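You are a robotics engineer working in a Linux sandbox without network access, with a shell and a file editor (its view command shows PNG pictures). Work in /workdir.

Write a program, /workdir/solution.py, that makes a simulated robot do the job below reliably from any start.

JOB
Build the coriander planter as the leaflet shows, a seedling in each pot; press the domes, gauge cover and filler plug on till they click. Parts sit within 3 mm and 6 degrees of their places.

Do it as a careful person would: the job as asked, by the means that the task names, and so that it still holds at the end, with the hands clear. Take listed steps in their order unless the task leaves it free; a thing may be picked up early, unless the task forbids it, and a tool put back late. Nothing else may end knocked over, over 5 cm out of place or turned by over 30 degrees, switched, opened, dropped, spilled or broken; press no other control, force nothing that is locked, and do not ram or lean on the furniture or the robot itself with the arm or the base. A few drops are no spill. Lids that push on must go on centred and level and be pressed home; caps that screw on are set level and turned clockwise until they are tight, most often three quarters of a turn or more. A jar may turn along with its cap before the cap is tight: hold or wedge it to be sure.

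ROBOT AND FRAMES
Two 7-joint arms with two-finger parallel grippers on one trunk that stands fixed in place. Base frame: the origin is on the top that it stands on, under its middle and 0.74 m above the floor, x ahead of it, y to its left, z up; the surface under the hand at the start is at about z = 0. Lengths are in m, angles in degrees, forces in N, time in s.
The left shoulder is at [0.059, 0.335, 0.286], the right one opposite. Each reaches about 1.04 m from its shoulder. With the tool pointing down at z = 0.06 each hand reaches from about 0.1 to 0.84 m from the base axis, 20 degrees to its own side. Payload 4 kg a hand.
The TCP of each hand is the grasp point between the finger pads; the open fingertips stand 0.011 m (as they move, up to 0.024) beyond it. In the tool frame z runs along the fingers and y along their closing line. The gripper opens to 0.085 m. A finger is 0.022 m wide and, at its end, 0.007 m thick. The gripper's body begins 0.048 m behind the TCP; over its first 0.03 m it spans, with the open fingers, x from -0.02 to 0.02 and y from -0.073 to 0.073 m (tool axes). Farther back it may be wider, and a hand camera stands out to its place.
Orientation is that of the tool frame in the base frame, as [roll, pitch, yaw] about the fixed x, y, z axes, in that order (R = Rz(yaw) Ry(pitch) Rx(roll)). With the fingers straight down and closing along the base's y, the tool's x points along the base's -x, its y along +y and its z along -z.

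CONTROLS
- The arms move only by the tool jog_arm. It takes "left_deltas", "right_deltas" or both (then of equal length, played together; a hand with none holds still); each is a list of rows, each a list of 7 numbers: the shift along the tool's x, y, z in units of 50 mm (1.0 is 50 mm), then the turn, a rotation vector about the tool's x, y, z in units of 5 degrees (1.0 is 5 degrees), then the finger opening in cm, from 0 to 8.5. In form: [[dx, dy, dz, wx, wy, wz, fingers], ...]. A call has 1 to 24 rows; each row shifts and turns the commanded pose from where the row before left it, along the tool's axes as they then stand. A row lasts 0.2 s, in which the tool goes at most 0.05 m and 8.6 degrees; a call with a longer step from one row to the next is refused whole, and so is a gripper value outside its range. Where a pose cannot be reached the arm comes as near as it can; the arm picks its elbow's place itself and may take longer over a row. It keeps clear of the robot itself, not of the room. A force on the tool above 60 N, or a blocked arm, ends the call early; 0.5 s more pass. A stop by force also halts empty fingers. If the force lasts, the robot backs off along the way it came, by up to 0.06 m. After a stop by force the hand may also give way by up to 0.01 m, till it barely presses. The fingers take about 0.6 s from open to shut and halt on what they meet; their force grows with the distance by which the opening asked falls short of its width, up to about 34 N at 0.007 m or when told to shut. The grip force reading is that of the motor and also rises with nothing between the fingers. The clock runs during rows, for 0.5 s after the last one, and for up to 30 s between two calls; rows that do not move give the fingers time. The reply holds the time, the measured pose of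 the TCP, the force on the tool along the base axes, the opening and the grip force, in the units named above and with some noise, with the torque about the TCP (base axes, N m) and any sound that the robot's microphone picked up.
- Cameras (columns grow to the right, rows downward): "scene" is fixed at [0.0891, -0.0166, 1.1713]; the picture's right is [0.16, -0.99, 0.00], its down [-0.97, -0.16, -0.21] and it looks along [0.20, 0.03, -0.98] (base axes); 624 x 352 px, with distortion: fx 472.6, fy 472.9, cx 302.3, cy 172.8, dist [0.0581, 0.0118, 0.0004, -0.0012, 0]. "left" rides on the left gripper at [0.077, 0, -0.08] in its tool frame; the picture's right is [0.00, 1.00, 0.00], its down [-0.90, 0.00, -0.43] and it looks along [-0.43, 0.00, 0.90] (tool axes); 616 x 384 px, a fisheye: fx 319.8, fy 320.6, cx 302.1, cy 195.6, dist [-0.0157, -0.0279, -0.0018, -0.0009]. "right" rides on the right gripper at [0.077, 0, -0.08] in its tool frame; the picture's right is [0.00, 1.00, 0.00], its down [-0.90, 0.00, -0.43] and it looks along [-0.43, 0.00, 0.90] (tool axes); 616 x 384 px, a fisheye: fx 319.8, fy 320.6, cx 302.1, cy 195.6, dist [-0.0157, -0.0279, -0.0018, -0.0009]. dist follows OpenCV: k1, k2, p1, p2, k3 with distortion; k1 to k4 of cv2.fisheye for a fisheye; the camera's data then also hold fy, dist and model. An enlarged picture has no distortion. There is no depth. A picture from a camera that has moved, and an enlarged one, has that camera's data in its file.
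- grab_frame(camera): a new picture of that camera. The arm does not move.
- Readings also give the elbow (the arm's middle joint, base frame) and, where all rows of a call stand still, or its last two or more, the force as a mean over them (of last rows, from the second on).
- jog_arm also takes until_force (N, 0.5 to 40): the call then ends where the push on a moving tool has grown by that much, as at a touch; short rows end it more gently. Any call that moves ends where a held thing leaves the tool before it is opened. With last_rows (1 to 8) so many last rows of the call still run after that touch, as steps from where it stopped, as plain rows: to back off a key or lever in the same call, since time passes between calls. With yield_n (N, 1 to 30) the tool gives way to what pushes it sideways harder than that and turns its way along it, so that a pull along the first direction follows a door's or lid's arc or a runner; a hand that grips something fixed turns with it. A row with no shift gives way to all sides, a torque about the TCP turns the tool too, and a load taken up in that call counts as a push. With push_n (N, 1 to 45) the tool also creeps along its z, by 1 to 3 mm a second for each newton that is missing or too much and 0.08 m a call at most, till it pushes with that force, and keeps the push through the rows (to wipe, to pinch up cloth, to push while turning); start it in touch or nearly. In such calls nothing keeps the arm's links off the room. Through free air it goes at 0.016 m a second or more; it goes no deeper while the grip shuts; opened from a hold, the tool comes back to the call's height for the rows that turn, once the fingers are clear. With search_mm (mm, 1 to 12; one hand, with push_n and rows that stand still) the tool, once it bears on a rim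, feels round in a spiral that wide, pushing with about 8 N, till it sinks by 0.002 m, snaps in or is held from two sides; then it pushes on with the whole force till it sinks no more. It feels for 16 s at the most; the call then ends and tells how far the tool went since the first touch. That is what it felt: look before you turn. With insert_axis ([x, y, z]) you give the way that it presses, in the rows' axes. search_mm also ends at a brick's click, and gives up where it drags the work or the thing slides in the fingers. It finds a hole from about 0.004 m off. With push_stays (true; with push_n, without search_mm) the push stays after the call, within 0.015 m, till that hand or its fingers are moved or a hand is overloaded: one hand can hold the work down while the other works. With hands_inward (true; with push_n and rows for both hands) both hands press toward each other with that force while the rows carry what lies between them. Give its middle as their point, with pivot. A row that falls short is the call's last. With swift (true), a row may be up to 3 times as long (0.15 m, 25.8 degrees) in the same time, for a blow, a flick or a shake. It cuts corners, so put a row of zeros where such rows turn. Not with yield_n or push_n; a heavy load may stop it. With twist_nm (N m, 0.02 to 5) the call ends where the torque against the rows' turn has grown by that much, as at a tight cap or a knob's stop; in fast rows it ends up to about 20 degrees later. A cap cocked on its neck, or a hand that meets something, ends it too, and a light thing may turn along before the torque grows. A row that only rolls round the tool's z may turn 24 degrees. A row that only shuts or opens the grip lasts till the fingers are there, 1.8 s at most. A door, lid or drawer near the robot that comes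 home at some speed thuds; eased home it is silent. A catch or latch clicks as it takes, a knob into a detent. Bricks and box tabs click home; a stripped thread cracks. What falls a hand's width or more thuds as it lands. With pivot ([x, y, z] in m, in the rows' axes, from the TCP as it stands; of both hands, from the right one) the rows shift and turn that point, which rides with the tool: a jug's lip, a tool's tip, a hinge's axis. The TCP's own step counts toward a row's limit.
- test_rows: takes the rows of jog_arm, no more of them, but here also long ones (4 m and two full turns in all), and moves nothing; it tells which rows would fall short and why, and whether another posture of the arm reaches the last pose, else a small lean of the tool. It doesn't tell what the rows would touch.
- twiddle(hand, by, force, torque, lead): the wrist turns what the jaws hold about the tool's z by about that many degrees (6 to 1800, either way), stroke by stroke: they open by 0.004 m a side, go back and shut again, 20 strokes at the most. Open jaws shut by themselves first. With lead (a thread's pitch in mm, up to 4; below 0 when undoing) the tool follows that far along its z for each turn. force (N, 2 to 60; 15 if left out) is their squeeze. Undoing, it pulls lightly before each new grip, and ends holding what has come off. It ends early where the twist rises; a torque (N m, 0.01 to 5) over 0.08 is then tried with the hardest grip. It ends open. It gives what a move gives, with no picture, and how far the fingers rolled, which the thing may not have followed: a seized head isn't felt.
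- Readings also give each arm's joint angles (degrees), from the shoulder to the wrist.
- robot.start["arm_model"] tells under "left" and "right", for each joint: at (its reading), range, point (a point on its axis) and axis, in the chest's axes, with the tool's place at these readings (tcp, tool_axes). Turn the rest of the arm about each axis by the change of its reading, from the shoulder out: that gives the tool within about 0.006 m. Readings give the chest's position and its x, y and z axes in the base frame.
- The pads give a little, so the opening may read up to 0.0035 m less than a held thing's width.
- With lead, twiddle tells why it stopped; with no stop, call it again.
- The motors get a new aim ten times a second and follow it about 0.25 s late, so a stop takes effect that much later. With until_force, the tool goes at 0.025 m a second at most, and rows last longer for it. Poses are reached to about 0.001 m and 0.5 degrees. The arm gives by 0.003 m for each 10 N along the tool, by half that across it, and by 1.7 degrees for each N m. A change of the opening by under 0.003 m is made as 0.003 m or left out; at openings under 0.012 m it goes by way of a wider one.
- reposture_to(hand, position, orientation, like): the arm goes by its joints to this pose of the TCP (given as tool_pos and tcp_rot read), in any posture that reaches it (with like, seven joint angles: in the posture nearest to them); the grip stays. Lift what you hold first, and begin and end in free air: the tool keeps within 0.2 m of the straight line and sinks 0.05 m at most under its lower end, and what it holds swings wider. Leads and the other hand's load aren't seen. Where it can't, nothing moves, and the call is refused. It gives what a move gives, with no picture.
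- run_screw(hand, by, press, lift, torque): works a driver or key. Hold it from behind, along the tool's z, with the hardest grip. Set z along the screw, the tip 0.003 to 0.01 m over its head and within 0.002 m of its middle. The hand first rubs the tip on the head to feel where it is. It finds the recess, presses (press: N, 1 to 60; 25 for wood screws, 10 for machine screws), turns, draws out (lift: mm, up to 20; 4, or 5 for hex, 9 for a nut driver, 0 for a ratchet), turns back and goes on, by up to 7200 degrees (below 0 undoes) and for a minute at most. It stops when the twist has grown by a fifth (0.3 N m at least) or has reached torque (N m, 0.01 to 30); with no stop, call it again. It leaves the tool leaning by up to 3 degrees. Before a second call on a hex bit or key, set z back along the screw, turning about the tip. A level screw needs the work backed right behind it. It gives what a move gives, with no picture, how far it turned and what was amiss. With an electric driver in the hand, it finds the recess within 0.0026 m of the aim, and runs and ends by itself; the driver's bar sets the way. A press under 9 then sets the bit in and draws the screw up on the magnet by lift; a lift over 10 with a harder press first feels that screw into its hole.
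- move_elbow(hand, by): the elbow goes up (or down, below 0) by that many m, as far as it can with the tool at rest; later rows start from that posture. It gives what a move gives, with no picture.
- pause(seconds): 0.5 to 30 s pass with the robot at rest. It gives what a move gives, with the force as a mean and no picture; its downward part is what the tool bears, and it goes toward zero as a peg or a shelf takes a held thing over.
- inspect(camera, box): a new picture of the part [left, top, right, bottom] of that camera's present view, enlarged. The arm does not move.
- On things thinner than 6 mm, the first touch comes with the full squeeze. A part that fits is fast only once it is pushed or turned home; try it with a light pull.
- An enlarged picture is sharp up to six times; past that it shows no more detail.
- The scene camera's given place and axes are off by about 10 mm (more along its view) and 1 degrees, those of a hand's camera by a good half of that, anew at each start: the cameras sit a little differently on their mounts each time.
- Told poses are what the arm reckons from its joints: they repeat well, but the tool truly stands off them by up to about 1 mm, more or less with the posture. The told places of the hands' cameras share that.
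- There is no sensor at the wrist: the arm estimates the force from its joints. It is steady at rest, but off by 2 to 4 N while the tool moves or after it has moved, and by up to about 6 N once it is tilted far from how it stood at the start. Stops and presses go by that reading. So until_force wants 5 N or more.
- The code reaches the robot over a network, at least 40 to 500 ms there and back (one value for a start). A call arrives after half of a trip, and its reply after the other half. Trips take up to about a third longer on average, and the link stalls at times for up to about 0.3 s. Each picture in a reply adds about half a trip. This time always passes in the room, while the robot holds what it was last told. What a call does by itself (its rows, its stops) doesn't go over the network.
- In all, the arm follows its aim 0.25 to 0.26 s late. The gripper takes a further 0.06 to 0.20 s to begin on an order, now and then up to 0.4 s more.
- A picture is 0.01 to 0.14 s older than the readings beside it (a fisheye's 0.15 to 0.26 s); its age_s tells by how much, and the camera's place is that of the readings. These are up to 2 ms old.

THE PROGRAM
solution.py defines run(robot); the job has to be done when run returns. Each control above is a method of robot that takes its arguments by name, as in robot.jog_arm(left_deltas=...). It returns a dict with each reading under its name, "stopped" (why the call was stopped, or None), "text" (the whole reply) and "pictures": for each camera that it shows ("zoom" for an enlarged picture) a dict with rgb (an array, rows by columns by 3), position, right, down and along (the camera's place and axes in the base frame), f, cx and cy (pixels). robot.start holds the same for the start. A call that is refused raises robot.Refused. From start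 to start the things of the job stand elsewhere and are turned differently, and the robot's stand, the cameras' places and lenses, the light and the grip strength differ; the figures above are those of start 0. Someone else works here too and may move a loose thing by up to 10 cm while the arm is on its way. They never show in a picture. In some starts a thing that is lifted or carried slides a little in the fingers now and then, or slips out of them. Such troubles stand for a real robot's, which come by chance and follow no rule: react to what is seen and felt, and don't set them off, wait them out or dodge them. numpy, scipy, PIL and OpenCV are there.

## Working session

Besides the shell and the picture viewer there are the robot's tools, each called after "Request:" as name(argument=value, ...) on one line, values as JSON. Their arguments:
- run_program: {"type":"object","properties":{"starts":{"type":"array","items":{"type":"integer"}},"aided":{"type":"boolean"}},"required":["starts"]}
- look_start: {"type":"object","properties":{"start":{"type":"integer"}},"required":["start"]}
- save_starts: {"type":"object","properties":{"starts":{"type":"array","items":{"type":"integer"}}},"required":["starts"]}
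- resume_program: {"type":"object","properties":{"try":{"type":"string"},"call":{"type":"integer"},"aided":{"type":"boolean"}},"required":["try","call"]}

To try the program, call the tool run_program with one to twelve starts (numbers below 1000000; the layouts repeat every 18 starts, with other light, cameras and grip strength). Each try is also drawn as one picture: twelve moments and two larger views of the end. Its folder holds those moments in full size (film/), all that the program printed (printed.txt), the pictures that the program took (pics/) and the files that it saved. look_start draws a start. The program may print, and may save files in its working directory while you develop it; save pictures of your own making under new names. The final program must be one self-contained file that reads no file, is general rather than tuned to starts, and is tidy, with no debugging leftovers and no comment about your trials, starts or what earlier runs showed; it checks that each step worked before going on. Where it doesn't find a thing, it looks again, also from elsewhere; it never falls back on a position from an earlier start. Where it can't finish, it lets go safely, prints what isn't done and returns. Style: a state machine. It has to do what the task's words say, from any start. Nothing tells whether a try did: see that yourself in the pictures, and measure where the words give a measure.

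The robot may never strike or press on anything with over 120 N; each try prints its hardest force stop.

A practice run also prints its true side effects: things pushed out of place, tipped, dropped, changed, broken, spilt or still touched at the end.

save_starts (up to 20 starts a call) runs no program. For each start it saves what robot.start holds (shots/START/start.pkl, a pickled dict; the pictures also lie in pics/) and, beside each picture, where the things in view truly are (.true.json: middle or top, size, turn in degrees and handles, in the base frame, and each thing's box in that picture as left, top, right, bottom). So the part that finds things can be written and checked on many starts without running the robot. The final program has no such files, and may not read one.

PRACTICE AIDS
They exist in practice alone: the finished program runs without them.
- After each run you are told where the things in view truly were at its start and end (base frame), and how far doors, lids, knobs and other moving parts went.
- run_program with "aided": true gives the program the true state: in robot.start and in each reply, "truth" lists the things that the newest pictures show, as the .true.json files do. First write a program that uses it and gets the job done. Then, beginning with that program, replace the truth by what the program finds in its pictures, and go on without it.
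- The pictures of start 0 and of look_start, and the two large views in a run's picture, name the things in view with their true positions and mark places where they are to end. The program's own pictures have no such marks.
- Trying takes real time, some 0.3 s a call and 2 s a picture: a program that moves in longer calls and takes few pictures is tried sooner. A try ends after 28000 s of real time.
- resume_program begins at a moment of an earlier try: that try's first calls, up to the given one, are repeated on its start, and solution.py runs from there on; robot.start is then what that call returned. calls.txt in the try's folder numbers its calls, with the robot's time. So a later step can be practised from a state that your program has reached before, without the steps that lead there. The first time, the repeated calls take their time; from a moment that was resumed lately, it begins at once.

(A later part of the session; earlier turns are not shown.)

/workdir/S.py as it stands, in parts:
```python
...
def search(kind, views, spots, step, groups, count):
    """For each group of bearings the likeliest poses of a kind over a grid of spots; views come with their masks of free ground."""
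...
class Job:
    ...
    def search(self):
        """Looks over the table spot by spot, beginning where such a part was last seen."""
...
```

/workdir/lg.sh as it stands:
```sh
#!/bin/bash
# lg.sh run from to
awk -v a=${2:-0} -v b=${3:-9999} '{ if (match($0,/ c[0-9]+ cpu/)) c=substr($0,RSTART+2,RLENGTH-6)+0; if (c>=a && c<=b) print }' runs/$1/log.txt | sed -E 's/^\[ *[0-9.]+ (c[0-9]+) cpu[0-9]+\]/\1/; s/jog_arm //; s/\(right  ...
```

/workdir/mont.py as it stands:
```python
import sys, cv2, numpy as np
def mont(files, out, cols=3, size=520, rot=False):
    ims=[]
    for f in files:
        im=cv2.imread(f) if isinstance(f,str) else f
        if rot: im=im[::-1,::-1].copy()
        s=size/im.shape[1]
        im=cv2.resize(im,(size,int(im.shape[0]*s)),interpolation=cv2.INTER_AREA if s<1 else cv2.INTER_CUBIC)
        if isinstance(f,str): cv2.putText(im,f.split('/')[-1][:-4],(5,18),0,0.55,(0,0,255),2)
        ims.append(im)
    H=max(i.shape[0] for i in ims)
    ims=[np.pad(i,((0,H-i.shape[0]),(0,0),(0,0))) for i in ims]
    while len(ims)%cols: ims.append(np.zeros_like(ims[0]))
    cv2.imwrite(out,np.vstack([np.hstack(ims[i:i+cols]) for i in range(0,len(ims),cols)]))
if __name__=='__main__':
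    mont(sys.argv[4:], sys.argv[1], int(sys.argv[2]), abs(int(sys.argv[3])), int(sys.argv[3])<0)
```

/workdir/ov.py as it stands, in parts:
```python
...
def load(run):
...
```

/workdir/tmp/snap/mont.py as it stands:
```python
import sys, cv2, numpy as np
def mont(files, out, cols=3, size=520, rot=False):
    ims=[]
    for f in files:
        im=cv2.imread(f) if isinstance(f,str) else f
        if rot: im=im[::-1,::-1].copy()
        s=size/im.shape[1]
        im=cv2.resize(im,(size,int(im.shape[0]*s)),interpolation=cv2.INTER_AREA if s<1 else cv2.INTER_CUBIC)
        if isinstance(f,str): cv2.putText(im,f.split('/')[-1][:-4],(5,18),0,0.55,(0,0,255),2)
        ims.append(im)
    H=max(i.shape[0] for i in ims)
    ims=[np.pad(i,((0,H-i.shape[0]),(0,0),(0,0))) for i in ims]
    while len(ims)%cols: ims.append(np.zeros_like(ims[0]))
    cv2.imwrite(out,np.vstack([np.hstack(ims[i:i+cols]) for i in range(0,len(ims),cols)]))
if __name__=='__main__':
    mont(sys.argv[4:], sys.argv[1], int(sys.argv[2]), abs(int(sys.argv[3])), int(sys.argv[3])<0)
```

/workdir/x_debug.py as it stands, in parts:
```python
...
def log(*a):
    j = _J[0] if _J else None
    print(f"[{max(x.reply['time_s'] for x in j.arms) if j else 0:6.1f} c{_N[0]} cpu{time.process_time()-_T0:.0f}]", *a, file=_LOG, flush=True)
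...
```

```bash
cd /workdir && cat > dome_stats2.py <<'E'
import re,glob,sys,pickle,numpy as np
kind=sys.argv[1]; out=[]
for f in sorted(sum([glob.glob(f'runs/{p}*/log.txt') for p in sys.argv[2:]],[])):
    meta=pickle.load(open(f[:-7]+'views.pkl','rb'))
    k=None; cur=None
    for l in open(f):
        m=re.search(r'held (.*?)@.* gap ([\d.]+) w ([\d.]+)',l)
        if m: k=m[1]; gap=m[2]; cur=None
        if k!=kind: continue
        m=re.search(r'c(\d+) cpu\d+\] INSERT (\w)',l)
        if m and cur is None:
            c=int(m[1]); v=[x for x in meta if x['call']>c][0]; cur=dict(run=f.split('/')[1],c=c,R=v['pose'][1],gap=gap,h=m[2])
        if cur is None: continue
        m=re.search(r'in hand foot (\[.*?\]) ax \[(.*?)\] b([\d.]+)',l)
        if m and 'foot' not in cur: cur['foot']=np.array(eval(m[1])); cur['b']=m[3]; cur['ax']=np.array(m[2].split(),float)
        m=re.search(r'seat (\[.*?\]) yaw',l)
        if m and 'seat' not in cur: cur['seat']=np.array(eval(m[1]))
        m=re.search(r"'until_force': 6} (\[.*?\])",l)
        if m and 'p' not in cur: cur['p']=np.array(eval(m[1]))
        m=re.search(r"\] +jog_arm .*?} (\[.*?\]) F",l)
        if m: cur['last']=np.array(eval(m[1]))
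        if 'let go' in l and 'p' in cur and 'done' not in cur:
            cur['done']=1; R=cur['R']
            e0=R.T@(cur['p']+R@cur['foot']-cur['seat']); d=R.T@(cur['last']-cur['p'])
            out.append((*e0,*d[:2],*cur['foot'],*np.degrees(cur['ax'][:2])))
            if len(sys.argv)<9: print(cur['run'][:3],cur['run'][9:],cur['c'],cur['h'],cur['gap'],'touch err',e0.round(1),'moved',d[:2].round(1),'foot',cur['foot'],'tilt',np.degrees(cur['ax'][:2]).round(1),cur['b'])
out=np.array(out); j=out[:,2]<-6
print('jam',j.sum(),out[j].mean(0).round(2),out[j].std(0).round(2)); print('free',(~j).sum(),out[~j].mean(0).round(2),out[~j].std(0).round(2))
E
python3 dome_stats2.py dome 019 020 021 | cut -c1-150; diff src_old3/d_kinds.py src/d_kinds.py | grep -i "dome\|pot" | cut -c1-220
```

```text
019 36 532 r 51.7 touch err [ 2.  -0.5 -7.2] moved [1.2 0.8] foot [ 0.2 -0.1 66.5] tilt [-1.  0.] 0.47
019 36 580 r 50.0 touch err [ 0.6 -1.1 -7.7] moved [-2.4  1.8] foot [-0.7  0.4 65.6] tilt [0.2 0.1] 0.80
019 36 667 r 50.8 touch err [ 0.9  0.9 -0.2] moved [-0.4 -0. ] foot [-1.1  0.4 67.3] tilt [-0.5 -0.2] 0.77
019 36 741 r 50.4 touch err [-0.8 -1.1 -0.5] moved [-0.2  0. ] foot [-1.4  1.  67.3] tilt [-0.7 -0.2] 0.61
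019 42 590 r 51.2 touch err [  2.6  -0.2 -14.3] moved [151.4 -30.1] foot [-6.9  0.1 63.9] tilt [9.7 0. ] 0.43
019 42 641 r 51.5 touch err [ 0.5 -0.  -7. ] moved [163.2 -33.4] foot [-0.3 -1.  65.8] tilt [-0.5  0.3] 0.55
019 42 699 r 51.5 touch err [-0.3  0.1  2. ] moved [ 1.5 -0. ] foot [-3.9 -0.3 70.4] tilt [5.2 0.1] 0.37
019 42 742 r 51.5 touch err [1.1 0.4 0.1] moved [-0.6 -0. ] foot [ 0.7  0.1 67.2] tilt [-0.9 -0.1] 0.70
019 42 784 r 49.6 touch err [-0.5 -0.1 -2.5] moved [-0.6  0.4] foot [ 0.9 -0.4 64.5] tilt [1.1 0.2] 0.70
019 42 843 r 52.0 touch err [ 0.9  0.  -0.9] moved [-0.2 -0.1] foot [-0.8  1.  67. ] tilt [-0.  -0.4] 0.60
019 43 446 r 51.7 touch err [ 1.1  0.3 -0.7] moved [-1.1 -0.7] foot [-0.5 -0.2 66. ] tilt [-0.3  0.1] 0.59
019 43 491 r 49.7 touch err [ 0.3 -0.4 -1.5] moved [0.  0.6] foot [ 0.4 -0.5 64.9] tilt [-0.2 -0.1] 0.78
019 43 537 r 50.8 touch err [-0.5 -0.6 -0.8] moved [-0.5 -0.5] foot [ 0.3  0.2 66.2] tilt [-1.2  0.2] 0.69
019 43 596 r 51.1 touch err [ 2.5 -0.3 -0.8] moved [-0.1 -0. ] foot [-1.   0.4 66.5] tilt [-1.4 -0.2] 0.69
020 55 536 r 52.1 touch err [ 0.1 -0.2 -4.2] moved [0.9 0.3] foot [-0.1  0.4 63.6] tilt [ 1.  -0.4] 0.71
020 55 579 r 50.8 touch err [-0.1  0.1 -9.2] moved [1.1 1.4] foot [ 1.2 -0.6 63.9] tilt [0.  0.6] 0.89
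020 55 626 l 52.5 touch err [ -1.9  -0.1 -10.1] moved [3.2 2.9] foot [ 0.4  0.4 63.1] tilt [ 1.  -0.2] 0.90
020 55 678 l 50.0 touch err [ 0.2  0.7 -3.9] moved [0.7 0.1] foot [-0.1 -0.1 64.8] tilt [ 0.6 -0. ] 0.68
020 57 560 r 50.0 touch err [ 0.1 -0.9 -3.3] moved [0.5 1.1] foot [-1.3 -0.1 70.6] tilt [0.5 0.3] 0.62
020 57 610 r 51.1 touch err [-0.1 -0.3 -2.9] moved [1.  0.4] foot [-1.   0.7 65. ] tilt [-0.3 -0.1] 0.75
020 57 655 r 51.1 touch err [-0.1 -0.2 -9.7] moved [2.  1.7] foot [-1.4  0.  65.1] tilt [0.5 0.1] 0.86
020 58 626 r 50.8 touch err [  0.   -0.1 -10.3] moved [0.3 0.7] foot [-0.5  1.9 65.5] tilt [ 0.1 -1.1] 0.53
020 58 653 r 50.8 touch err [-0.   0.6 -3.6] moved [0.  0.2] foot [ 1.5  2.1 64.3] tilt [-1.  -0.7] 0.67
020 58 699 r 51.2 touch err [  0.6  -0.1 -10.3] moved [-3.5  0. ] foot [ 0.1  2.  65.5] tilt [-2.2 -0.5] 0.76
020 58 760 r 49.6 touch err [-0.4  0.4 -6.2] moved [-1.9  3.7] foot [ 0.3  1.1 68.8] tilt [-2.1 -0.5] 0.61
020 60 615 r 49.7 touch err [ 0.5 -0.3 -2.9] moved [-0.1  0.8] foot [-0.4  0.6 63.9] tilt [-0.3 -0.2] 0.90
020 60 665 r 50.0 touch err [-1.1 -0.5 -7.7] moved [-1.1  0.4] foot [-0.8  1.1 65.4] tilt [ 0.5 -0.2] 0.66
020 60 714 r 51.5 touch err [-1.6 -0.  -9.9] moved [1.4 0.9] foot [ 1.2 -0.2 63.9] tilt [0.8 0.3] 0.78
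020 60 759 r 50.8 touch err [-0.2  0.5 -3.3] moved [0.4 0.1] foot [-0.1  1.  63.6] tilt [ 0.3 -0.2] 0.81
020 61 469 r 50.9 touch err [-0.5 -0.3 -2. ] moved [-1.3  0.5] foot [ 1.3 -0.  65.9] tilt [-0.2 -0.1] 0.63
020 61 518 r 51.5 touch err [ 0.5  0.2 -9.1] moved [-1.2  0.9] foot [ 0.5  0.8 65.7] tilt [-0.1 -0.5] 0.85
020 61 565 r 49.9 touch err [ 0.1 -0.3 -9.8] moved [2.2 1.8] foot [ 2.3 -0.7 64.4] tilt [-0.7  0.4] 0.77
020 61 626 r 49.3 touch err [ -0.1   0.8 -10.2] moved [-0.9 -1.9] foot [ 0.2  0.1 64.6] tilt [0.1 0. ] 0.84
020 63 513 r 51.6 touch err [-0.2 -0.3 -8.5] moved [2.3 3.9] foot [ 0.7  0.2 64.4] tilt [0.6 0.1] 0.77
020 63 559 r 50.4 touch err [ -0.7  -0.4 -10. ] moved [4.4 1. ] foot [ 0.2 -0.2 64.5] tilt [0.5 0.2] 0.80
020 63 608 l 51.2 touch err [-0.7 -0.2 -9.8] moved [-1.1  0.9] foot [ 0.1  0.4 64.8] tilt [-0.1 -0.1] 0.81
020 63 660 r 51.2 touch err [ 0.6 -0.5 -8.9] moved [-0.3 -0.2] foot [-0.3 -0.5 66.2] tilt [-0.2  0.2] 0.74
020 65 678 r 50.4 touch err [-0.7 -0.7 -9.5] moved [ 2.5 -2.4] foot [ 0.8 -0.2 64.6] tilt [-0.3  0.1] 0.78
020 65 736 r 51.8 touch err [-0.8 -0.4 -8.7] moved [ 1.3 -1. ] foot [ 0.8 -0.3 63.7] tilt [ 0.7 -0.1] 0.86
020 65 782 r 50.0 touch err [ 0.5 -0.  -8.9] moved [ 1.7 -3.1] foot [ 0.8 -0.6 64.9] tilt [-0.1  0.1] 0.88
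020 65 836 r 51.5 touch err [-0.4 -0.4 -3.5] moved [-0.2  0.4] foot [-1.1  0.5 64.8] tilt [ 0.7 -0.2] 0.76
021 56 593 r 51.5 touch err [ -0.6  -0.6 -10.5] moved [-0.4 -2.3] foot [ 0.3 -0.3 64.7] tilt [-0.4  0.4] 0.76
021 56 650 r 49.3 touch err [ -0.9   0.5 -10.2] moved [-0.1 -1.1] foot [ 1.3 -0.2 64.8] tilt [-0.8  0.2] 0.77
021 56 718 r 50.0 touch err [ -0.5  -0.3 -10. ] moved [-3.2  0.1] foot [ 1.2 -0.2 63.9] tilt [-0.  -0.2] 0.78
021 56 779 r 51.2 touch err [-0.4  0.5 -9.9] moved [-1.   2.2] foot [-2.  -0.4 64.9] tilt [0.4 0.2] 0.76
021 62 607 r 50.9 touch err [ 0.3  0.5 -9.5] moved [ 3.4 -0.3] foot [ 0.7  1.6 64.8] tilt [-0.8 -0.5] 0.78
021 62 651 r 49.6 touch err [-1.  -0.2 -9.9] moved [3.7 0.3] foot [-0.3  1.2 64.5] tilt [ 0.  -0.1] 0.80
021 62 708 r 49.6 touch err [ 0.4  0.  -8.9] moved [-0.4  0. ] foot [-0.5  1.5 65.1] tilt [-0.4 -0.2] 0.71
021 62 778 r 52.0 touch err [-0.8  0.  -8.6] moved [110.5 111.9] foot [-0.2  1.4 64.6] tilt [ 0.  -0.1] 0.71
021 62 815 r 52.0 touch err [-0.4  1.  -2.3] moved [ 0.3 -0.2] foot [ 0.8  1.6 64.7] tilt [-0.5 -0.3] 0.82
021 66 561 r 51.7 touch err [-0.2 -0.7 -2.8] moved [1.  0.7] foot [ 1.3 -0.7 65.1] tilt [0.2 0.2] 0.73
021 66 616 r 51.7 touch err [-0.9 -0.  -3.7] moved [ 1.2 -0.3] foot [ 0.6 -0.  64.5] tilt [ 0.5 -0.2] 0.86
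021 66 660 r 51.7 touch err [  0.2  -0.2 -10.2] moved [-2.3 -1.5] foot [-0.1 -0.5 63.6] tilt [0.1 0.2] 0.74
021 66 712 r 49.5 touch err [-0.3  0.5 -9.7] moved [-2.5  1.8] foot [ 1.3  0.4 64.2] tilt [-0.1 -0.1] 0.69
021 67 555 r 51.9 touch err [-0.4  0.5 -2.7] moved [1.1 0. ] foot [-0.4  0.6 64.2] tilt [-0.6 -0.4] 0.77
021 67 598 r 50.4 touch err [-0.7 -0.8 -8.8] moved [-1.5 -0.8] foot [ 0.7 -0.4 64.7] tilt [-0.1  0.3] 0.81
021 67 642 r 51.6 touch err [-0.4  0.1 -9. ] moved [1.7 2. ] foot [ 0.9  0.1 65. ] tilt [ 0.1 -0.2] 0.81
021 67 706 r 51.9 touch err [-1.8  0.1 -9.1] moved [-1.2 -2.4] foot [ 0.2 -0.5 64.9] tilt [0.5 0.1] 0.79
021 68 724 r 49.6 touch err [ 1.  -0.4 -3.1] moved [ 0.9 -0.3] foot [ 0.9  0.6 64.7] tilt [-0.3  0. ] 0.75
021 68 767 r 49.3 touch err [-1.2 -0.2 -9.4] moved [ 2.9 -3.8] foot [ 1.   0.3 65. ] tilt [-0.1  0.2] 0.80
021 68 814 r 51.3 touch err [-1.1 -0.3 -2.7] moved [2.3 0.6] foot [-0.   0.3 63.6] tilt [0.3 0.2] 0.79
021 68 875 l 49.6 touch err [-0.2  0.4 -9.6] moved [3.1 0.1] foot [ 0.1  0.7 64.6] tilt [ 0.3 -0.5] 0.75
021 69 512 r 51.6 touch err [ 0.4  0.8 -3. ] moved [ 1.  -0.4] foot [ 0.5 -0.2 64. ] tilt [0.7 0. ] 0.77
021 69 555 r 52.0 touch err [ 0.4 -1.3 -3.2] moved [-0.3  0.2] foot [ 0.8 -1.2 63.3] tilt [-0.1  0.3] 0.76
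021 69 599 r 51.6 touch err [-0.4 -0.6 -9.5] moved [1.2 2.7] foot [ 1.3 -0.  63. ] tilt [ 0.7 -0. ] 0.79
021 69 651 r 50.8 touch err [-1.2 -0.4 -3.3] moved [0.1 0.9] foot [-0.5 -0.7 64.1] tilt [0.7 0.5] 0.74
021 71 704 r 49.6 touch err [-0.5  0.5 -9.6] moved [2.9 1.8] foot [ 0.  -0.1 64.8] tilt [-0.1  0.4] 0.73
021 71 733 r 49.6 touch err [ 0.3  0.4 -3.3] moved [ 0.1 -0.6] foot [-0.2  0.5 63.8] tilt [-0.   0.1] 0.72
021 71 793 r 49.9 touch err [ 0.3 -0.  -3.3] moved [0.3 0.3] foot [ 0.4 -0.7 64.1] tilt [0.2 0.3] 0.81
021 71 859 r 51.6 touch err [-0.2  0.7 -9.3] moved [-0.1  0.8] foot [ 1.9 -0.4 64.8] tilt [-0.7  0.1] 0.89
021 75 559 r 50.7 touch err [-0.9 -0.1 -2.8] moved [ 0.4 -0.4] foot [-0.9  1.5 65.1] tilt [-0.9 -0.4] 0.56
021 75 603 r 51.3 touch err [-0.8 -0.1 -9.7] moved [-1.2 -1.3] foot [-1.3  0.9 65.6] tilt [-0.2  0. ] 0.73
021 75 667 l 51.3 touch err [ 0.4  0.2 -8.9] moved [ 3.7 -0.3] foot [-0.1  0.9 66.2] tilt [-0.5  0.1] 0.77
021 75 730 r 51.3 touch err [ 0.7 -0.2 -9.6] moved [1.3 1.3] foot [-0.1  1.2 65.2] tilt [-0.4 -0.2] 0.76
jam 43 [-2.100e-01 -8.000e-02 -9.360e+00  1.037e+01  1.440e+00  1.200e-01
  2.600e-01  6.488e+01  1.100e-01 -1.000e-02] [ 0.86  0.41  1.2  36.5  18.42  1.37  0.75  0.97  1.61  0.31]
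free 31 [ 5.000e-02 -7.000e-02 -2.310e+00  2.600e-01  1.300e-01 -1.400e-01
  2.700e-01  6.532e+01  9.000e-02 -6.000e-02] [0.78 0.56 1.41 0.77 0.45 1.06 0.72 1.78 1.13 0.26]
< DOME = lathed("dome", [("milky", [(0, 28.2), (4, 28.2)]), ("milky", [(4, 26.9), (67, 26.1), (73.7, 24.2), (77, 16.5)])], clear=[0, 1])
> DOME = lathed("dome", [("milky", [(0, 28.2), (4, 28.2)]), ("milky", [(4, 26.8), (65, 25.9), (72, 24.7), (75.2, 16.5)])], clear=[0, 1])
> GRIPPED = {POT: POT.squeezed(0.93), SEEDLING: SEEDLING.squeezed(0.95),
>            DOME: replace(DOME, pieces=DOME.pieces + [Piece(circle(0, 0, 4, 24.6), opening=True)]).squeezed(0.95)}
<     seedlings = [Seat(SEEDLING, pot, (0, 0, 4), 47, 47, release=3.5) for pot in pots]
<     domes = [Seat(DOME, pot, (0, 0, 39.2), 12, 60, True) for pot in pots]
>     seedlings = [Seat(SEEDLING, pot, (0, 0, 4), 47, 47, 8, 3.5) for pot in pots]
>     domes = [Seat(DOME, pot, (0, 0, 39.2), 60, 12, 4.5, clicks=True) for pot in pots]
```

```bash
cd /workdir && python3 - <<'E'
import re,glob,collections,numpy as np
L=collections.defaultdict(list); C=collections.defaultdict(list); Z=collections.defaultdict(list)
for f in sorted(glob.glob('runs/02*/log.txt')):
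    k=None; st=''
    for l in open(f):
        m=re.search(r'held (.*?)@.*foot (\[.*?\])',l)
        if m: k=m[1]; f0=eval(m[2])
        m=re.search(r'\] ([A-Z]+) (left|right)',l)
        if m: st=m[1]
        m=re.search(r'in hand foot (\[.*?\])',l)
        if m and st=='INSERT': Z[k].append(np.array(eval(m[1]))-f0)
        m=re.search(r'rel seat (\[.*?\])',l)
        if m and st in('INSERT','PRESS'): L[k].append(eval(m[1]))
        m=re.search(r'check (.*?) (\[.*?\]) tilt',l)
        if m: C[m[1]].append(eval(m[2]))
for k in L: print(k,len(L[k]),'letgo z',np.percentile(np.array(L[k])[:,2],[10,50,90]).round(1),'check z',np.percentile(np.array(C[k])[:,2],[10,50,90]).round(1),'inhand-nominal',np.median(Z[k],0).round(1))
E
for k in pot "filler plug" "gauge cover" wick seedling; do python3 dome_stats2.py "$k" 020 021 x x x x x x x | tr -d '\n'; echo; done; grep -h "dome.*0\.05[01]\|dome middle" runs/021_start69/*.txt | head -3; ls shots | head -3; python3 - <<'E'
import json,glob
for f in glob.glob('/workdir/shots/15/pics/*scene*.true.json'):
    d=json.load(open(f)); 
    for t in (d if isinstance(d,list) else d.get('things',d)): print(str(t)[:200])
E
```

```text
wick 76 letgo z [-1.4 -0.8 -0.1] check z [-0.8 -0.6 -0.3] inhand-nominal [-0.8  0.2  0.3]
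deck 19 letgo z [-0.7  0.   0.6] check z [-0.6 -0.2  0.1] inhand-nominal [-0.1  0.1  0.2]
float 18 letgo z [-1.7 -0.6  0. ] check z [-0.5 -0.4 -0.3] inhand-nominal [0.2 0.1 0.4]
filler plug 17 letgo z [-0.5 -0.1  0.8] check z [-0.9 -0.5 -0. ] inhand-nominal [ 0.6  0.  -0.2]
gauge cover 16 letgo z [-3.8  0.8  1.4] check z [-0.   0.3  0.8] inhand-nominal [-0.2  0.3 -0.3]
pot 64 letgo z [-0.9  0.4  0.9] check z [-0.5  0.   0.4] inhand-nominal [0.  0.4 1.1]
seedling 63 letgo z [3.3 3.8 4.5] check z [-0.6 -0.3 -0. ] inhand-nominal [ 0.7  0.2 -0.2]
dome 59 letgo z [-7.3 -0.8  1.8] check z [-0.   0.8  1.4] inhand-nominal [0.3 0.2 0. ]
jam 1 [ -9.9   -0.83 -28.9    0.65  -1.43 -10.6   -0.3   68.9    7.33   0.  ] [0. 0. 0. 0. 0. 0. 0. 0. 0. 0.]free 63 [-1.200e-01 -1.000e-02 -2.700e-01  0.000e+00  0.000e+00 -1.600e-01  3.400e-01  6.419e+01  1.500e-01 -7.000e-02] [0.62 0.5  0.64 0.   0.   1.06 0.55 0.89 0.54 0.16]
jam 17 [-4.400e-01  1.000e-01 -7.460e+00 -7.000e-02  3.400e-01  5.000e-01  9.000e-02  3.554e+01 -9.100e-01 -2.000e-02] [0.39 0.37 0.66 0.84 1.25 0.68 0.72 0.5  0.48 0.1 ]free 1 [-4.70e-01  5.70e-01 -5.98e+00  3.00e-02 -3.90e-01  7.00e-01 -5.00e-01  3.64e+01 -1.20e+00  1.10e-01] [0. 0. 0. 0. 0. 0. 0. 0. 0. 0.]
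jam 3 [  0.15  -0.06 -11.06   1.09  -0.39  -0.57   0.6   48.     0.36  -0.06] [0.47 0.93 0.45 1.54 1.37 0.92 0.41 0.75 0.92 0.38]free 13 [ 0.19 -0.28 -2.34  0.18 -0.12 -0.32  0.13 47.38  0.31  0.08] [0.54 0.31 0.29 0.39 0.29 0.71 0.94 0.59 0.29 0.42]
jam 0 [nan nan nan nan nan nan nan nan nan nan] [nan nan nan nan nan nan nan nan nan nan]free 76 [-6.200e-01  3.000e-02  5.400e-01 -7.000e-02 -1.000e-02 -8.900e-01  2.400e-01  4.597e+01  1.300e+00 -6.000e-02] [0.37 0.4  1.17 0.45 0.12 0.84 0.58 0.87 0.83 0.21]
jam 0 [nan nan nan nan nan nan nan nan nan nan] [nan nan nan nan nan nan nan nan nan nan]free 63 [ 0.07 -0.07 -3.84  0.    0.    0.76  0.23 68.14 -0.34  0.  ] [0.54 0.47 0.48 0.   0.   0.73 0.45 0.85 0.26 0.17]
0
1
10
{'name': 'planter deck', 'centre': [0.455, -0.085, 0.028], 'size': [0.34, 0.11, 0.032], 'yaw': -90.0, 'tilt': 0, 'foot_top_z': [0.012, 0.044], 'box': [270, 114, 401, 157]}
{'name': 'clay wick', 'centre': [0.235, -0.291, 0.03], 'size': [0.012, 0.012, 0.036], 'yaw': -172.0, 'tilt': 0, 'foot_top_z': [0.012, 0.048], 'box': [415, 214, 423, 223]}
{'name': 'plant pot', 'centre': [0.195, 0.152, 0.038], 'size': [0.056, 0.053, 0.051], 'yaw': -83.0, 'tilt': 0, 'foot_top_z': [0.012, 0.063], 'box': [224, 214, 249, 237]}
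{'name': 'coriander seedling', 'centre': [0.12, 0.034, 0.018], 'size': [0.036, 0.036, 0.093], 'yaw': -93.0, 'tilt': 84, 'foot_top_z': [-0.011, 0.047], 'box': [277, 240, 292, 282]}
{'name': 'clay wick', 'centre': [0.317, -0.28, 0.03], 'size': [0.012, 0.012, 0.036], 'yaw': 180.0, 'tilt': 0, 'foot_top_z': [0.012, 0.048], 'box': [409, 183, 416, 192]}
{'name': 'plant pot', 'centre': [0.214, 0.333, 0.038], 'size': [0.056, 0.053, 0.051], 'yaw': -65.0, 'tilt': 0, 'foot_top_z': [0.012, 0.063], 'box': [148, 203, 173, 226]}
{'name': 'coriander seedling', 'centre': [0.25, 0.219, 0.059], 'size': [0.036, 0.036, 0.093], 'yaw': 118.0, 'tilt': 0, 'foot_top_z': [0.012, 0.105], 'box': [201, 191, 218, 212]}
{'name': 'clay wick', 'centre': [0.285, -0.424, 0.03], 'size': [0.012, 0.012, 0.036], 'yaw': 41.0, 'tilt': 0, 'foot_top_z': [0.012, 0.048]}
{'name': 'plant pot', 'centre': [0.429, 0.167, 0.038], 'size': [0.056, 0.053, 0.051], 'yaw': -74.0, 'tilt': 0, 'foot_top_z': [0.012, 0.063], 'box': [227, 126, 249, 148]}
{'name': 'coriander seedling', 'centre': [0.51, 0.35, 0.047], 'size': [0.036, 0.036, 0.093], 'yaw': -95.0, 'tilt': 0, 'foot_top_z': [0.0, 0.093], 'box': [161, 94, 180, 118]}
{'name': 'clay wick', 'centre': [0.451, -0.306, 0.03], 'size': [0.012, 0.012, 0.036], 'yaw': 114.0, 'tilt': 0, 'foot_top_z': [0.012, 0.048], 'box': [416, 134, 424, 143]}
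{'name': 'plant pot', 'centre': [0.298, 0.393, 0.023], 'size': [0.056, 0.053, 0.051], 'yaw': 47.0, 'tilt': 77, 'foot_top_z': [-0.016, 0.063], 'box': [132, 173, 155, 196]}
{'name': 'coriander seedling', 'centre': [0.442, 0.255, 0.059], 'size': [0.036, 0.036, 0.093], 'yaw': -31.0, 'tilt': 0, 'foot_top_z': [0.012, 0.105], 'box': [195, 117, 212, 141]}
{'name': 'gauge float', 'centre': [0.27, -0.47, 0.067], 'size': [0.015, 0.015, 0.11], 'yaw': -90.0, 'tilt': 0, 'foot_top_z': [0.012, 0.122]}
{'name': 'plant dome', 'centre': [0.231, -0.354, 0.038], 'size': [0.056, 0.053, 0.077], 'yaw': -52.0, 'tilt': 90, 'foot_top_z': [0.012, 0.065], 'box': [426, 201, 464, 238]}
{'name': 'plant dome', 'centre': [0.318, -0.335, 0.051], 'size': [0.056, 0.053, 0.077], 'yaw': -90.0, 'tilt': 0, 'foot_top_z': [0.012, 0.089], 'box': [421, 170, 451, 201]}/workdir/dome_stats2.py:28: RuntimeWarning: Mean of empty slice.
  print('jam',j.sum(),out[j].mean(0).round(2),out[j].std(0).round(2)); print('free',(~j).sum(),out[~j].mean(0).round(2),out[~j].std(0).round(2))
numpy/_core/_methods.py:136: RuntimeWarning: invalid value encountered in divide
  ret = um.true_divide(
numpy/_core/_methods.py:222: RuntimeWarning: Degrees of freedom <= 0 for slice
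  ret = _var(a, axis=axis, dtype=dtype, out=out, ddof=ddof,
numpy/_core/_methods.py:180: RuntimeWarning: invalid value encountered in divide
  arrmean = um.true_divide(arrmean, div, out=arrmean,
numpy/_core/_methods.py:211: RuntimeWarning: invalid value encountered in divide
  ret = um.true_divide(
/workdir/dome_stats2.py:28: RuntimeWarning: Mean of empty slice.
  print('jam',j.sum(),out[j].mean(0).round(2),out[j].std(0).round(2)); print('free',(~j).sum(),out[~j].mean(0).round(2),out[~j].std(0).round(2))
numpy/_core/_methods.py:136: RuntimeWarning: invalid value encountered in divide
  ret = um.true_divide(
numpy/_core/_methods.py:222: RuntimeWarning: Degrees of freedom <= 0 for slice
  ret = _var(a, axis=axis, dtype=dtype, out=out, ddof=ddof,
numpy/_core/_methods.py:180: RuntimeWarning: invalid value encountered in divide
  arrmean = um.true_divide(arrmean, div, out=arrmean,
numpy/_core/_methods.py:211: RuntimeWarning: invalid value encountered in divide
  ret = um.true_divide(
```

```bash
cd /workdir && W=190 ./lg.sh 021_start68 78 262 | grep -v "in hand\|seat \[\|until_force\|reposture\| {} \|shut\|INSERT\|VERIFY\|RECOVER\|elbow\|aim" ; echo;  W=190 ./lg.sh 021_start68 430 540 | grep -v "in hand\|seat \[\|until_force\|reposture\| {} \|INSERT\|VERIFY\|RECOVER\|elbow"
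```

```text
c80 check wick [0.8, 0.3, -0.3] tilt 0.3 b0.53/0.8 ok
c80 CHOOSE right 
c80 APPROACH right wick@[392, -225, 29] ax[0.0, -0.0, 1.0] b0.93
c84 GRASP right wick@[392, -225, 30] ax[0.0, 0.0, 1.0] b0.85
c91 held wick@[392, -225, 30] ax[0.0, 0.0, 1.0] b0.85 gap 11.9 w 12.0 open 28.0 cost 0.4 tilt 0 slant 0 foot [0.0, -0.0, 45.5] ax [ 0. -0. -1.]
c91 CARRY right 
c101 check wick [-0.0, 0.6, -0.6] tilt 0.3 b0.58/0.8 ok
c101 CHOOSE right 
c102 APPROACH left wick@[158, -163, 6] ax[1.0, -0.09, -0.01] b0.93
c106 GRASP left wick@[157, -164, 4] ax[1.0, -0.08, -0.0] b0.94
c106 SETBACK grasp the left arm finds no way to the wick
c108 CHOOSE left 
c110 APPROACH right dome@[177, -237, 34] ax[0.96, -0.14, 0.24] b0.46
c114 CHOOSE right 
c115 APPROACH left wick@[158, -164, 5] ax[0.99, -0.1, 0.04] b0.82
c119 GRASP left wick@[157, -164, 5] ax[1.0, -0.08, 0.03] b0.94
c119 SETBACK grasp the left arm finds no way to the wick
c121 CHOOSE left 
c121 APPROACH left dome@[176, -236, 34] ax[-0.92, 0.08, -0.38] b0.52
c125 GRASP left dome@[173, -236, 35] ax[-0.95, 0.11, -0.28] b0.69
c132 held dome@[173, -236, 34] ax[-0.95, 0.1, -0.29] b0.69 gap 49.6 w 53.0 open 69.0 cost 8.5 tilt 22 slant 90 foot [48.0, 0.0, 9.5] ax [-1. 0. -0.]
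c132 RESET left 
c138 CHOOSE left 
c143 SETBACK choose no wick can be taken
c145 CHOOSE right 
c149 APPROACH left wick@[159, -163, 5] ax[1.0, -0.08, 0.04] b0.96
c154 GRASP left wick@[157, -165, 5] ax[1.0, -0.08, 0.03] b0.94
c154 SETBACK grasp the left arm finds no way to the wick
c156 CHOOSE left 
c156 APPROACH left dome@[270, -227, 38] ax[-1.0, -0.01, -0.03] b0.83
c160 GRASP left dome@[270, -228, 38] ax[-1.0, -0.0, -0.0] b0.84
c162 SETBACK grasp there is no room to take the dome this way
c164 CHOOSE left 
c164 APPROACH left wick@[157, -165, 6] ax[0.99, -0.1, 0.05] b0.92
c168 GRASP left wick@[157, -164, 5] ax[1.0, -0.08, -0.03] b0.96
c175 held wick@[157, -165, 6] ax[1.0, -0.08, -0.02] b0.96 gap 11.9 w 12.0 open 28.0 cost 8.0 tilt 24 slant 115 foot [-26.3, 0.0, 13.1] ax [ 0.906 -0. 0.423]
c175 RESET left 
c181 CHOOSE left 
c181 APPROACH left wick@[150, -76, 6] ax[-0.77, -0.64, 0.0] b1.00
c185 GRASP left wick@[150, -76, 5] ax[-0.77, -0.64, 0.02] b0.87
c196 held wick@[150, -76, 5] ax[-0.77, -0.64, 0.02] b0.87 gap 11.9 w 12.0 open 28.0 cost 4.5 tilt 25 slant 63 foot [-16.5, 0.0, 34.0] ax [ 0.891 0. -0.454]
c196 RESET left 
c205 CHOOSE left 
c205 APPROACH left wick@[610, 484, 18] ax[0.0, -0.0, 1.0] b1.00
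c211 GRASP left wick@[609, 483, 18] ax[0.0, -0.0, 1.0] b0.87
c218 held wick@[609, 484, 18] ax[0.0, -0.0, 1.0] b0.87 gap 11.9 w 12.0 open 28.0 cost 0.0 tilt 0 slant 0 foot [0.0, 0.0, 45.5] ax [ 0. -0. -1.]
c218 CARRY left 
c233 check wick [-0.5, -0.3, -1.1] tilt 0.6 b0.66/0.8 ok
c233 CHOOSE left 
c233 APPROACH left deck@[454, 14, 28] ax[-0.0, 0.0, 1.0] b0.94
c243 GRASP left deck@[455, 14, 28] ax[-0.0, 0.0, 1.0] b0.94
c252 held deck@[455, 15, 28] ax[-0.0, 0.0, 1.0] b0.94 gap 9.9 w 10.0 open 26.0 cost 0.0 tilt 0 slant 0 foot [0.0, -45.0, 38.5] ax [ 0. -0. -1.]
c252 CARRY left 
c261 check deck [0.1, 0.3, 0.0] tilt 0.4 b0.74/0.6 ok
c261 CHOOSE left 

c432 check pot [0.2, 0.2, 0.4] tilt 0.3 b0.82/0.8 ok
c432 CHOOSE right 
c432 APPROACH right pot@[376, -102, 37] ax[-0.98, -0.0, 0.21] b0.44
c436 GRASP right pot@[376, -103, 36] ax[-0.97, -0.0, 0.24] b0.46
c438 aim pot@[376, -103, 36] ax[-0.97, -0.0, 0.23] b0.46 shift [-0.6, -0.1, 0.0] all 0.39 close 0.33/0.9
c442 shut 0.0 25.1
c442 SETBACK grasp the fingers missed the pot
c444 CHOOSE right 
c444 APPROACH right pot@[376, -103, 36] ax[-0.97, -0.0, 0.23] b0.46
c448 CHOOSE right 
c448 APPROACH right pot@[376, -73, 35] ax[-0.97, -0.01, 0.23] b0.47
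c452 GRASP right pot@[376, -69, 36] ax[-0.97, -0.0, 0.23] b0.46
c458 SETBACK grasp the pot is not where it was seen
c460 CHOOSE right 
c460 SEARCH right 
c462 CHOOSE right 
c462 SEARCH right 
c464 CHOOSE right 
c464 APPROACH right pot@[373, -130, 38] ax[1.0, 0.01, 0.03] b0.47
c468 CHOOSE right 
c468 SEARCH right 
c470 CHOOSE right 
c470 SEARCH right 
c472 CHOOSE right 
c472 APPROACH right pot@[531, -146, 31] ax[0.99, 0.01, -0.13] b0.43
c476 CHOOSE right 
c476 SEARCH right 
c478 CHOOSE right 
c478 SEARCH right 
c480 CHOOSE right 
c480 SEARCH right 
c482 CHOOSE right 
c482 SEARCH right 
c484 CHOOSE right 
c484 SEARCH right 
c486 CHOOSE right 
c486 SEARCH right 
c491 CHOOSE right 
c491 APPROACH right pot@[492, -397, 35] ax[0.94, 0.04, 0.33] b0.49
c495 CHOOSE right 
c495 SEARCH right 
c497 CHOOSE right 
c497 APPROACH right pot@[241, -435, 25] ax[-0.0, 0.94, 0.34] b0.62
c502 CHOOSE right 
c502 SEARCH right 
c505 CHOOSE right 
c505 APPROACH right pot@[516, -397, 34] ax[-0.95, 0.03, 0.32] b0.55
c509 GRASP right pot@[504, -393, 36] ax[0.98, -0.0, 0.2] b0.46
c515 SETBACK grasp the pot is not where it was seen
c517 CHOOSE right 
c517 SEARCH right 
c519 CHOOSE right 
c519 SEARCH right 
c522 CHOOSE left 
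c522 APPROACH left pot@[506, -34, 36] ax[0.92, -0.01, 0.39] b0.48
c526 CHOOSE left 
c526 SEARCH left 
c528 CHOOSE left 
c528 SEARCH left 
c530 CHOOSE left 
c530 SEARCH left 
c532 CHOOSE left 
c532 SEARCH left 
c534 CHOOSE left 
c534 SEARCH left 
c536 CHOOSE left 
c536 SEARCH left 
c538 CHOOSE left 
c538 SEARCH left 
c540 CHOOSE left 
c540 SEARCH left 
```

```bash
cd /workdir && W=190 ./lg.sh 021_start71 78 270 | grep -v "in hand\|seat \[\|until_force\|reposture\| {} \|shut\|INSERT\|VERIFY\|RECOVER\|elbow\|aim\|CHOOSE"; cat t35.py; ls runs/021_start68/o4[3-6]*look* runs/021_start68/o5[01]*look*  runs/021_start62/o1[24]*look*; python3 mont.py tmp/a.jpg 4 450 $(ls runs/021_start68/o4[3-6]*look* runs/021_start68/o5[01]*look* runs/021_start62/o1[24]*look*)
```

```text
c80 check wick [-0.4, 0.1, -0.3] tilt 0.4 b0.46/0.8 ok
c80 APPROACH right wick@[173, -311, 18] ax[0.0, 0.0, 1.0] b0.89
c86 GRASP right wick@[174, -311, 18] ax[-0.0, -0.0, 1.0] b0.89
c86 SETBACK grasp the right arm finds no way to the wick
c92 APPROACH left wick@[332, -439, 6] ax[-0.26, 0.96, 0.11] b0.53
c97 GRASP left wick@[332, -436, 6] ax[-0.15, 0.99, 0.01] b0.77
c99 SETBACK grasp there is no room to take the wick this way
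c103 APPROACH right wick@[331, -437, 6] ax[-0.15, 0.99, -0.05] b0.77
c107 GRASP right wick@[330, -437, 4] ax[-0.15, 0.99, 0.04] b0.87
c107 SETBACK grasp the right arm finds no way to the wick
c109 APPROACH right float@[268, -369, 67] ax[-0.0, 0.0, 1.0] b0.77
c113 GRASP right float@[269, -370, 67] ax[0.0, 0.0, 1.0] b0.70
c120 held float@[269, -370, 67] ax[0.0, 0.0, 1.0] b0.70 gap 14.9 w 15.0 open 31.0 cost 4.0 tilt 20 slant 20 foot [29.1, 0.0, 93.3] ax [-0.342 0. -0.94 ]
c120 RESET right 
c126 APPROACH right wick@[331, -436, 8] ax[-0.15, 0.99, 0.04] b0.78
c130 GRASP right wick@[331, -437, 6] ax[-0.14, 0.99, 0.02] b0.78
c139 held wick@[331, -437, 6] ax[-0.15, 0.99, -0.01] b0.78 gap 11.5 w 12.0 open 28.0 cost 4.1 tilt 46 slant 45 foot [8.9, 0.0, 38.5] ax [-0.707 0. -0.707]
c139 RESET right 
c148 APPROACH right wick@[590, -474, 18] ax[-0.0, 0.0, 1.0] b1.00
c152 GRASP right wick@[591, -474, 18] ax[0.0, -0.0, 1.0] b0.95
c159 held wick@[591, -474, 17] ax[0.0, -0.0, 1.0] b0.95 gap 12.0 w 12.0 open 28.0 cost 0.0 tilt 0 slant 0 foot [-0.0, -0.0, 45.5] ax [ 0. 0. -1.]
c159 CARRY right 
c169 check wick [-0.2, 0.3, -0.1] tilt 0.4 b0.46/0.8 ok
c170 APPROACH left wick@[174, -311, 18] ax[0.0, -0.0, 1.0] b0.93
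c174 GRASP left wick@[174, -310, 18] ax[0.0, -0.0, 1.0] b0.89
c174 SETBACK grasp the left arm finds no way to the wick
c177 APPROACH right wick@[174, -310, 18] ax[0.0, -0.0, 1.0] b0.89
c182 GRASP right wick@[174, -310, 18] ax[0.0, -0.0, 1.0] b0.89
c190 SETBACK grasp there is no room to take the wick this way
c192 APPROACH right wick@[173, -310, 18] ax[-0.0, 0.0, 1.0] b0.89
c196 GRASP right wick@[174, -310, 18] ax[0.0, 0.0, 1.0] b0.96
c196 SETBACK grasp the right arm finds no way to the wick
c201 APPROACH left wick@[174, -310, 18] ax[0.0, 0.0, 1.0] b0.96
c205 GRASP left wick@[174, -310, 18] ax[0.0, 0.0, 1.0] b0.91
c205 SETBACK grasp the left arm finds no way to the wick
c208 APPROACH right dome@[188, -252, 40] ax[0.83, -0.55, 0.11] b0.82
c212 GRASP right dome@[187, -252, 38] ax[0.83, -0.56, -0.0] b0.47
c219 held dome@[187, -252, 38] ax[0.84, -0.55, -0.0] b0.47 gap 49.9 w 53.0 open 69.0 cost 4.8 tilt 47 slant 45 foot [33.9, -0.0, 43.5] ax [-0.707 0. -0.707]
c219 RESET right 
c230 APPROACH right wick@[174, -311, 18] ax[-0.0, 0.0, 1.0] b0.77
c234 GRASP right wick@[173, -310, 18] ax[0.0, 0.0, 1.0] b0.96
c242 held wick@[174, -310, 17] ax[0.0, 0.0, 1.0] b0.96 gap 12.0 w 12.0 open 22.0 cost 5.1 tilt 35 slant 35 foot [17.0, -0.0, 37.7] ax [-0.574 -0. -0.819]
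c242 RESET right 
c248 APPROACH right wick@[150, -54, 18] ax[-0.0, -0.0, 1.0] b1.00
c252 GRASP right wick@[150, -54, 18] ax[0.0, 0.0, 1.0] b0.95
c259 held wick@[150, -54, 17] ax[-0.0, -0.0, 1.0] b0.95 gap 12.0 w 12.0 open 28.0 cost 0.0 tilt 0 slant 0 foot [-0.0, 0.0, 45.5] ax [-0. 0. -1.]
c259 CARRY right 
c269 check wick [0.4, -0.3, -0.5] tilt 0.3 b0.59/0.8 ok
c269 APPROACH right deck@[455, 16, 28] ax[-0.0, -0.0, 1.0] b0.92
"""Why a route fails: t35.py layout state [nth]"""
from plan_test import *
import collections
from top import top
from mont import mont
class Stop(Exception): pass
def why_joint(a, stops, opening):
    solids, balls, goal = a.obstacles(), a.tool_balls(opening), stops[0]; out_=[]
    end = clearance(solids + a.guard, carried(balls, goal.p, goal.R)); start=a.room(a.q, balls, solids)
    needed = min(0.009, end - 0.002, start - 0.002)
    for lift, height in ((0.25, 0.25), (0.36, 0.36), (0.16, 0.16), (0, 0.25), (0.25, 0)):
        leave, top = swing(a.pose, raised(a.pose, lift)), raised(goal, height)
        out, smooth = a.chain.follow(a.q, leave)
        if not smooth or a.chain.margin(out).min() < min(JOINT_MARGIN / 2, a.chain.margin(a.q) - 0.5): out_.append(f'leave({int(smooth)},{a.chain.margin(out).min():.0f})'); continue
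        if a.room(out,balls,solids).min()<=needed: out_.append(f'leaveroom {a.room(out,balls,solids).min():.3f}'); continue
        q = a.chain.postures(top.p[None], top.R[None])[0]
        q, miss = a.chain.settle(q[a.chain.margin(q) > JOINT_MARGIN], top.p, top.R, 6); q = q[miss < 0.001]
        if not len(q): out_.append('top'); continue
        cost = np.abs(q - out[-1]).max(-1) / 4 + [a.elbow_droop(one) for one in q] - np.minimum(a.chain.margin(q), 30); r=''
        for e in q[np.argsort(cost)[:6]]:
            down = a.traces(e, swing(top, goal)); line = np.linspace(out[-1], e, int(np.abs(e - out[-1]).max() / 5) + 2)
            r+='d' if down is None else 'l' if a.room(line,balls,solids).min()<=needed else 'r' if a.room(down,balls,solids).min()<=needed else 'g' if not a.can_go_on(down[-1], stops, solids) else '+'
        out_.append(r)
    return f'start {start:.3f} end {end:.3f}', out_
fr=Arm.first_reachable; n=[int(sys.argv[3]) if len(sys.argv)>3 else 1]; J=[]
ji=Job.__init__
def init(j,r): ji(j,r); J.append(j)
Job.__init__=init
def first(a,options,opening=None,tries=10):
    r=fr(a,options,opening,tries)
    if r is None and bool(a.load)==(sys.argv[2]=='reset'):
        n[0]-=1
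        if n[0]==0:
            c=a.costs(options,opening,a.obstacles()) if options else []
            print(a.hand,a.q,(a.pose.p*1000).round(),a.pose.axis.round(2),'margin',a.chain.margin(a.q),'options',len(options),'finite',np.isfinite(c).sum(), 'part',J[0].part.middle.round(3))
            for i in np.argsort(c)[:6]:
                if np.isfinite(c[i]): st=options[i][1]; print(f'{c[i]:.1f}',(st[0].p*1000).round(),st[0].axis.round(2),*why_joint(a,st,opening))
            mont([top(J[0],900)],'tmp/a.jpg',1,900); raise Stop
    return r
Arm.first_reachable=first
try: test(sys.argv[1])
except Stop: pass
runs/021_start62/o126_look.jpg
runs/021_start62/o142_look.jpg
runs/021_start68/o436_look.jpg
runs/021_start68/o448_look.jpg
runs/021_start68/o452_look.jpg
runs/021_start68/o458_look.jpg
runs/021_start68/o462_look.jpg
runs/021_start68/o464_look.jpg
runs/021_start68/o468_look.jpg
runs/021_start68/o502_look.jpg
runs/021_start68/o505_look.jpg
runs/021_start68/o509_look.jpg
runs/021_start68/o515_look.jpg
runs/021_start68/o519_look.jpg
```

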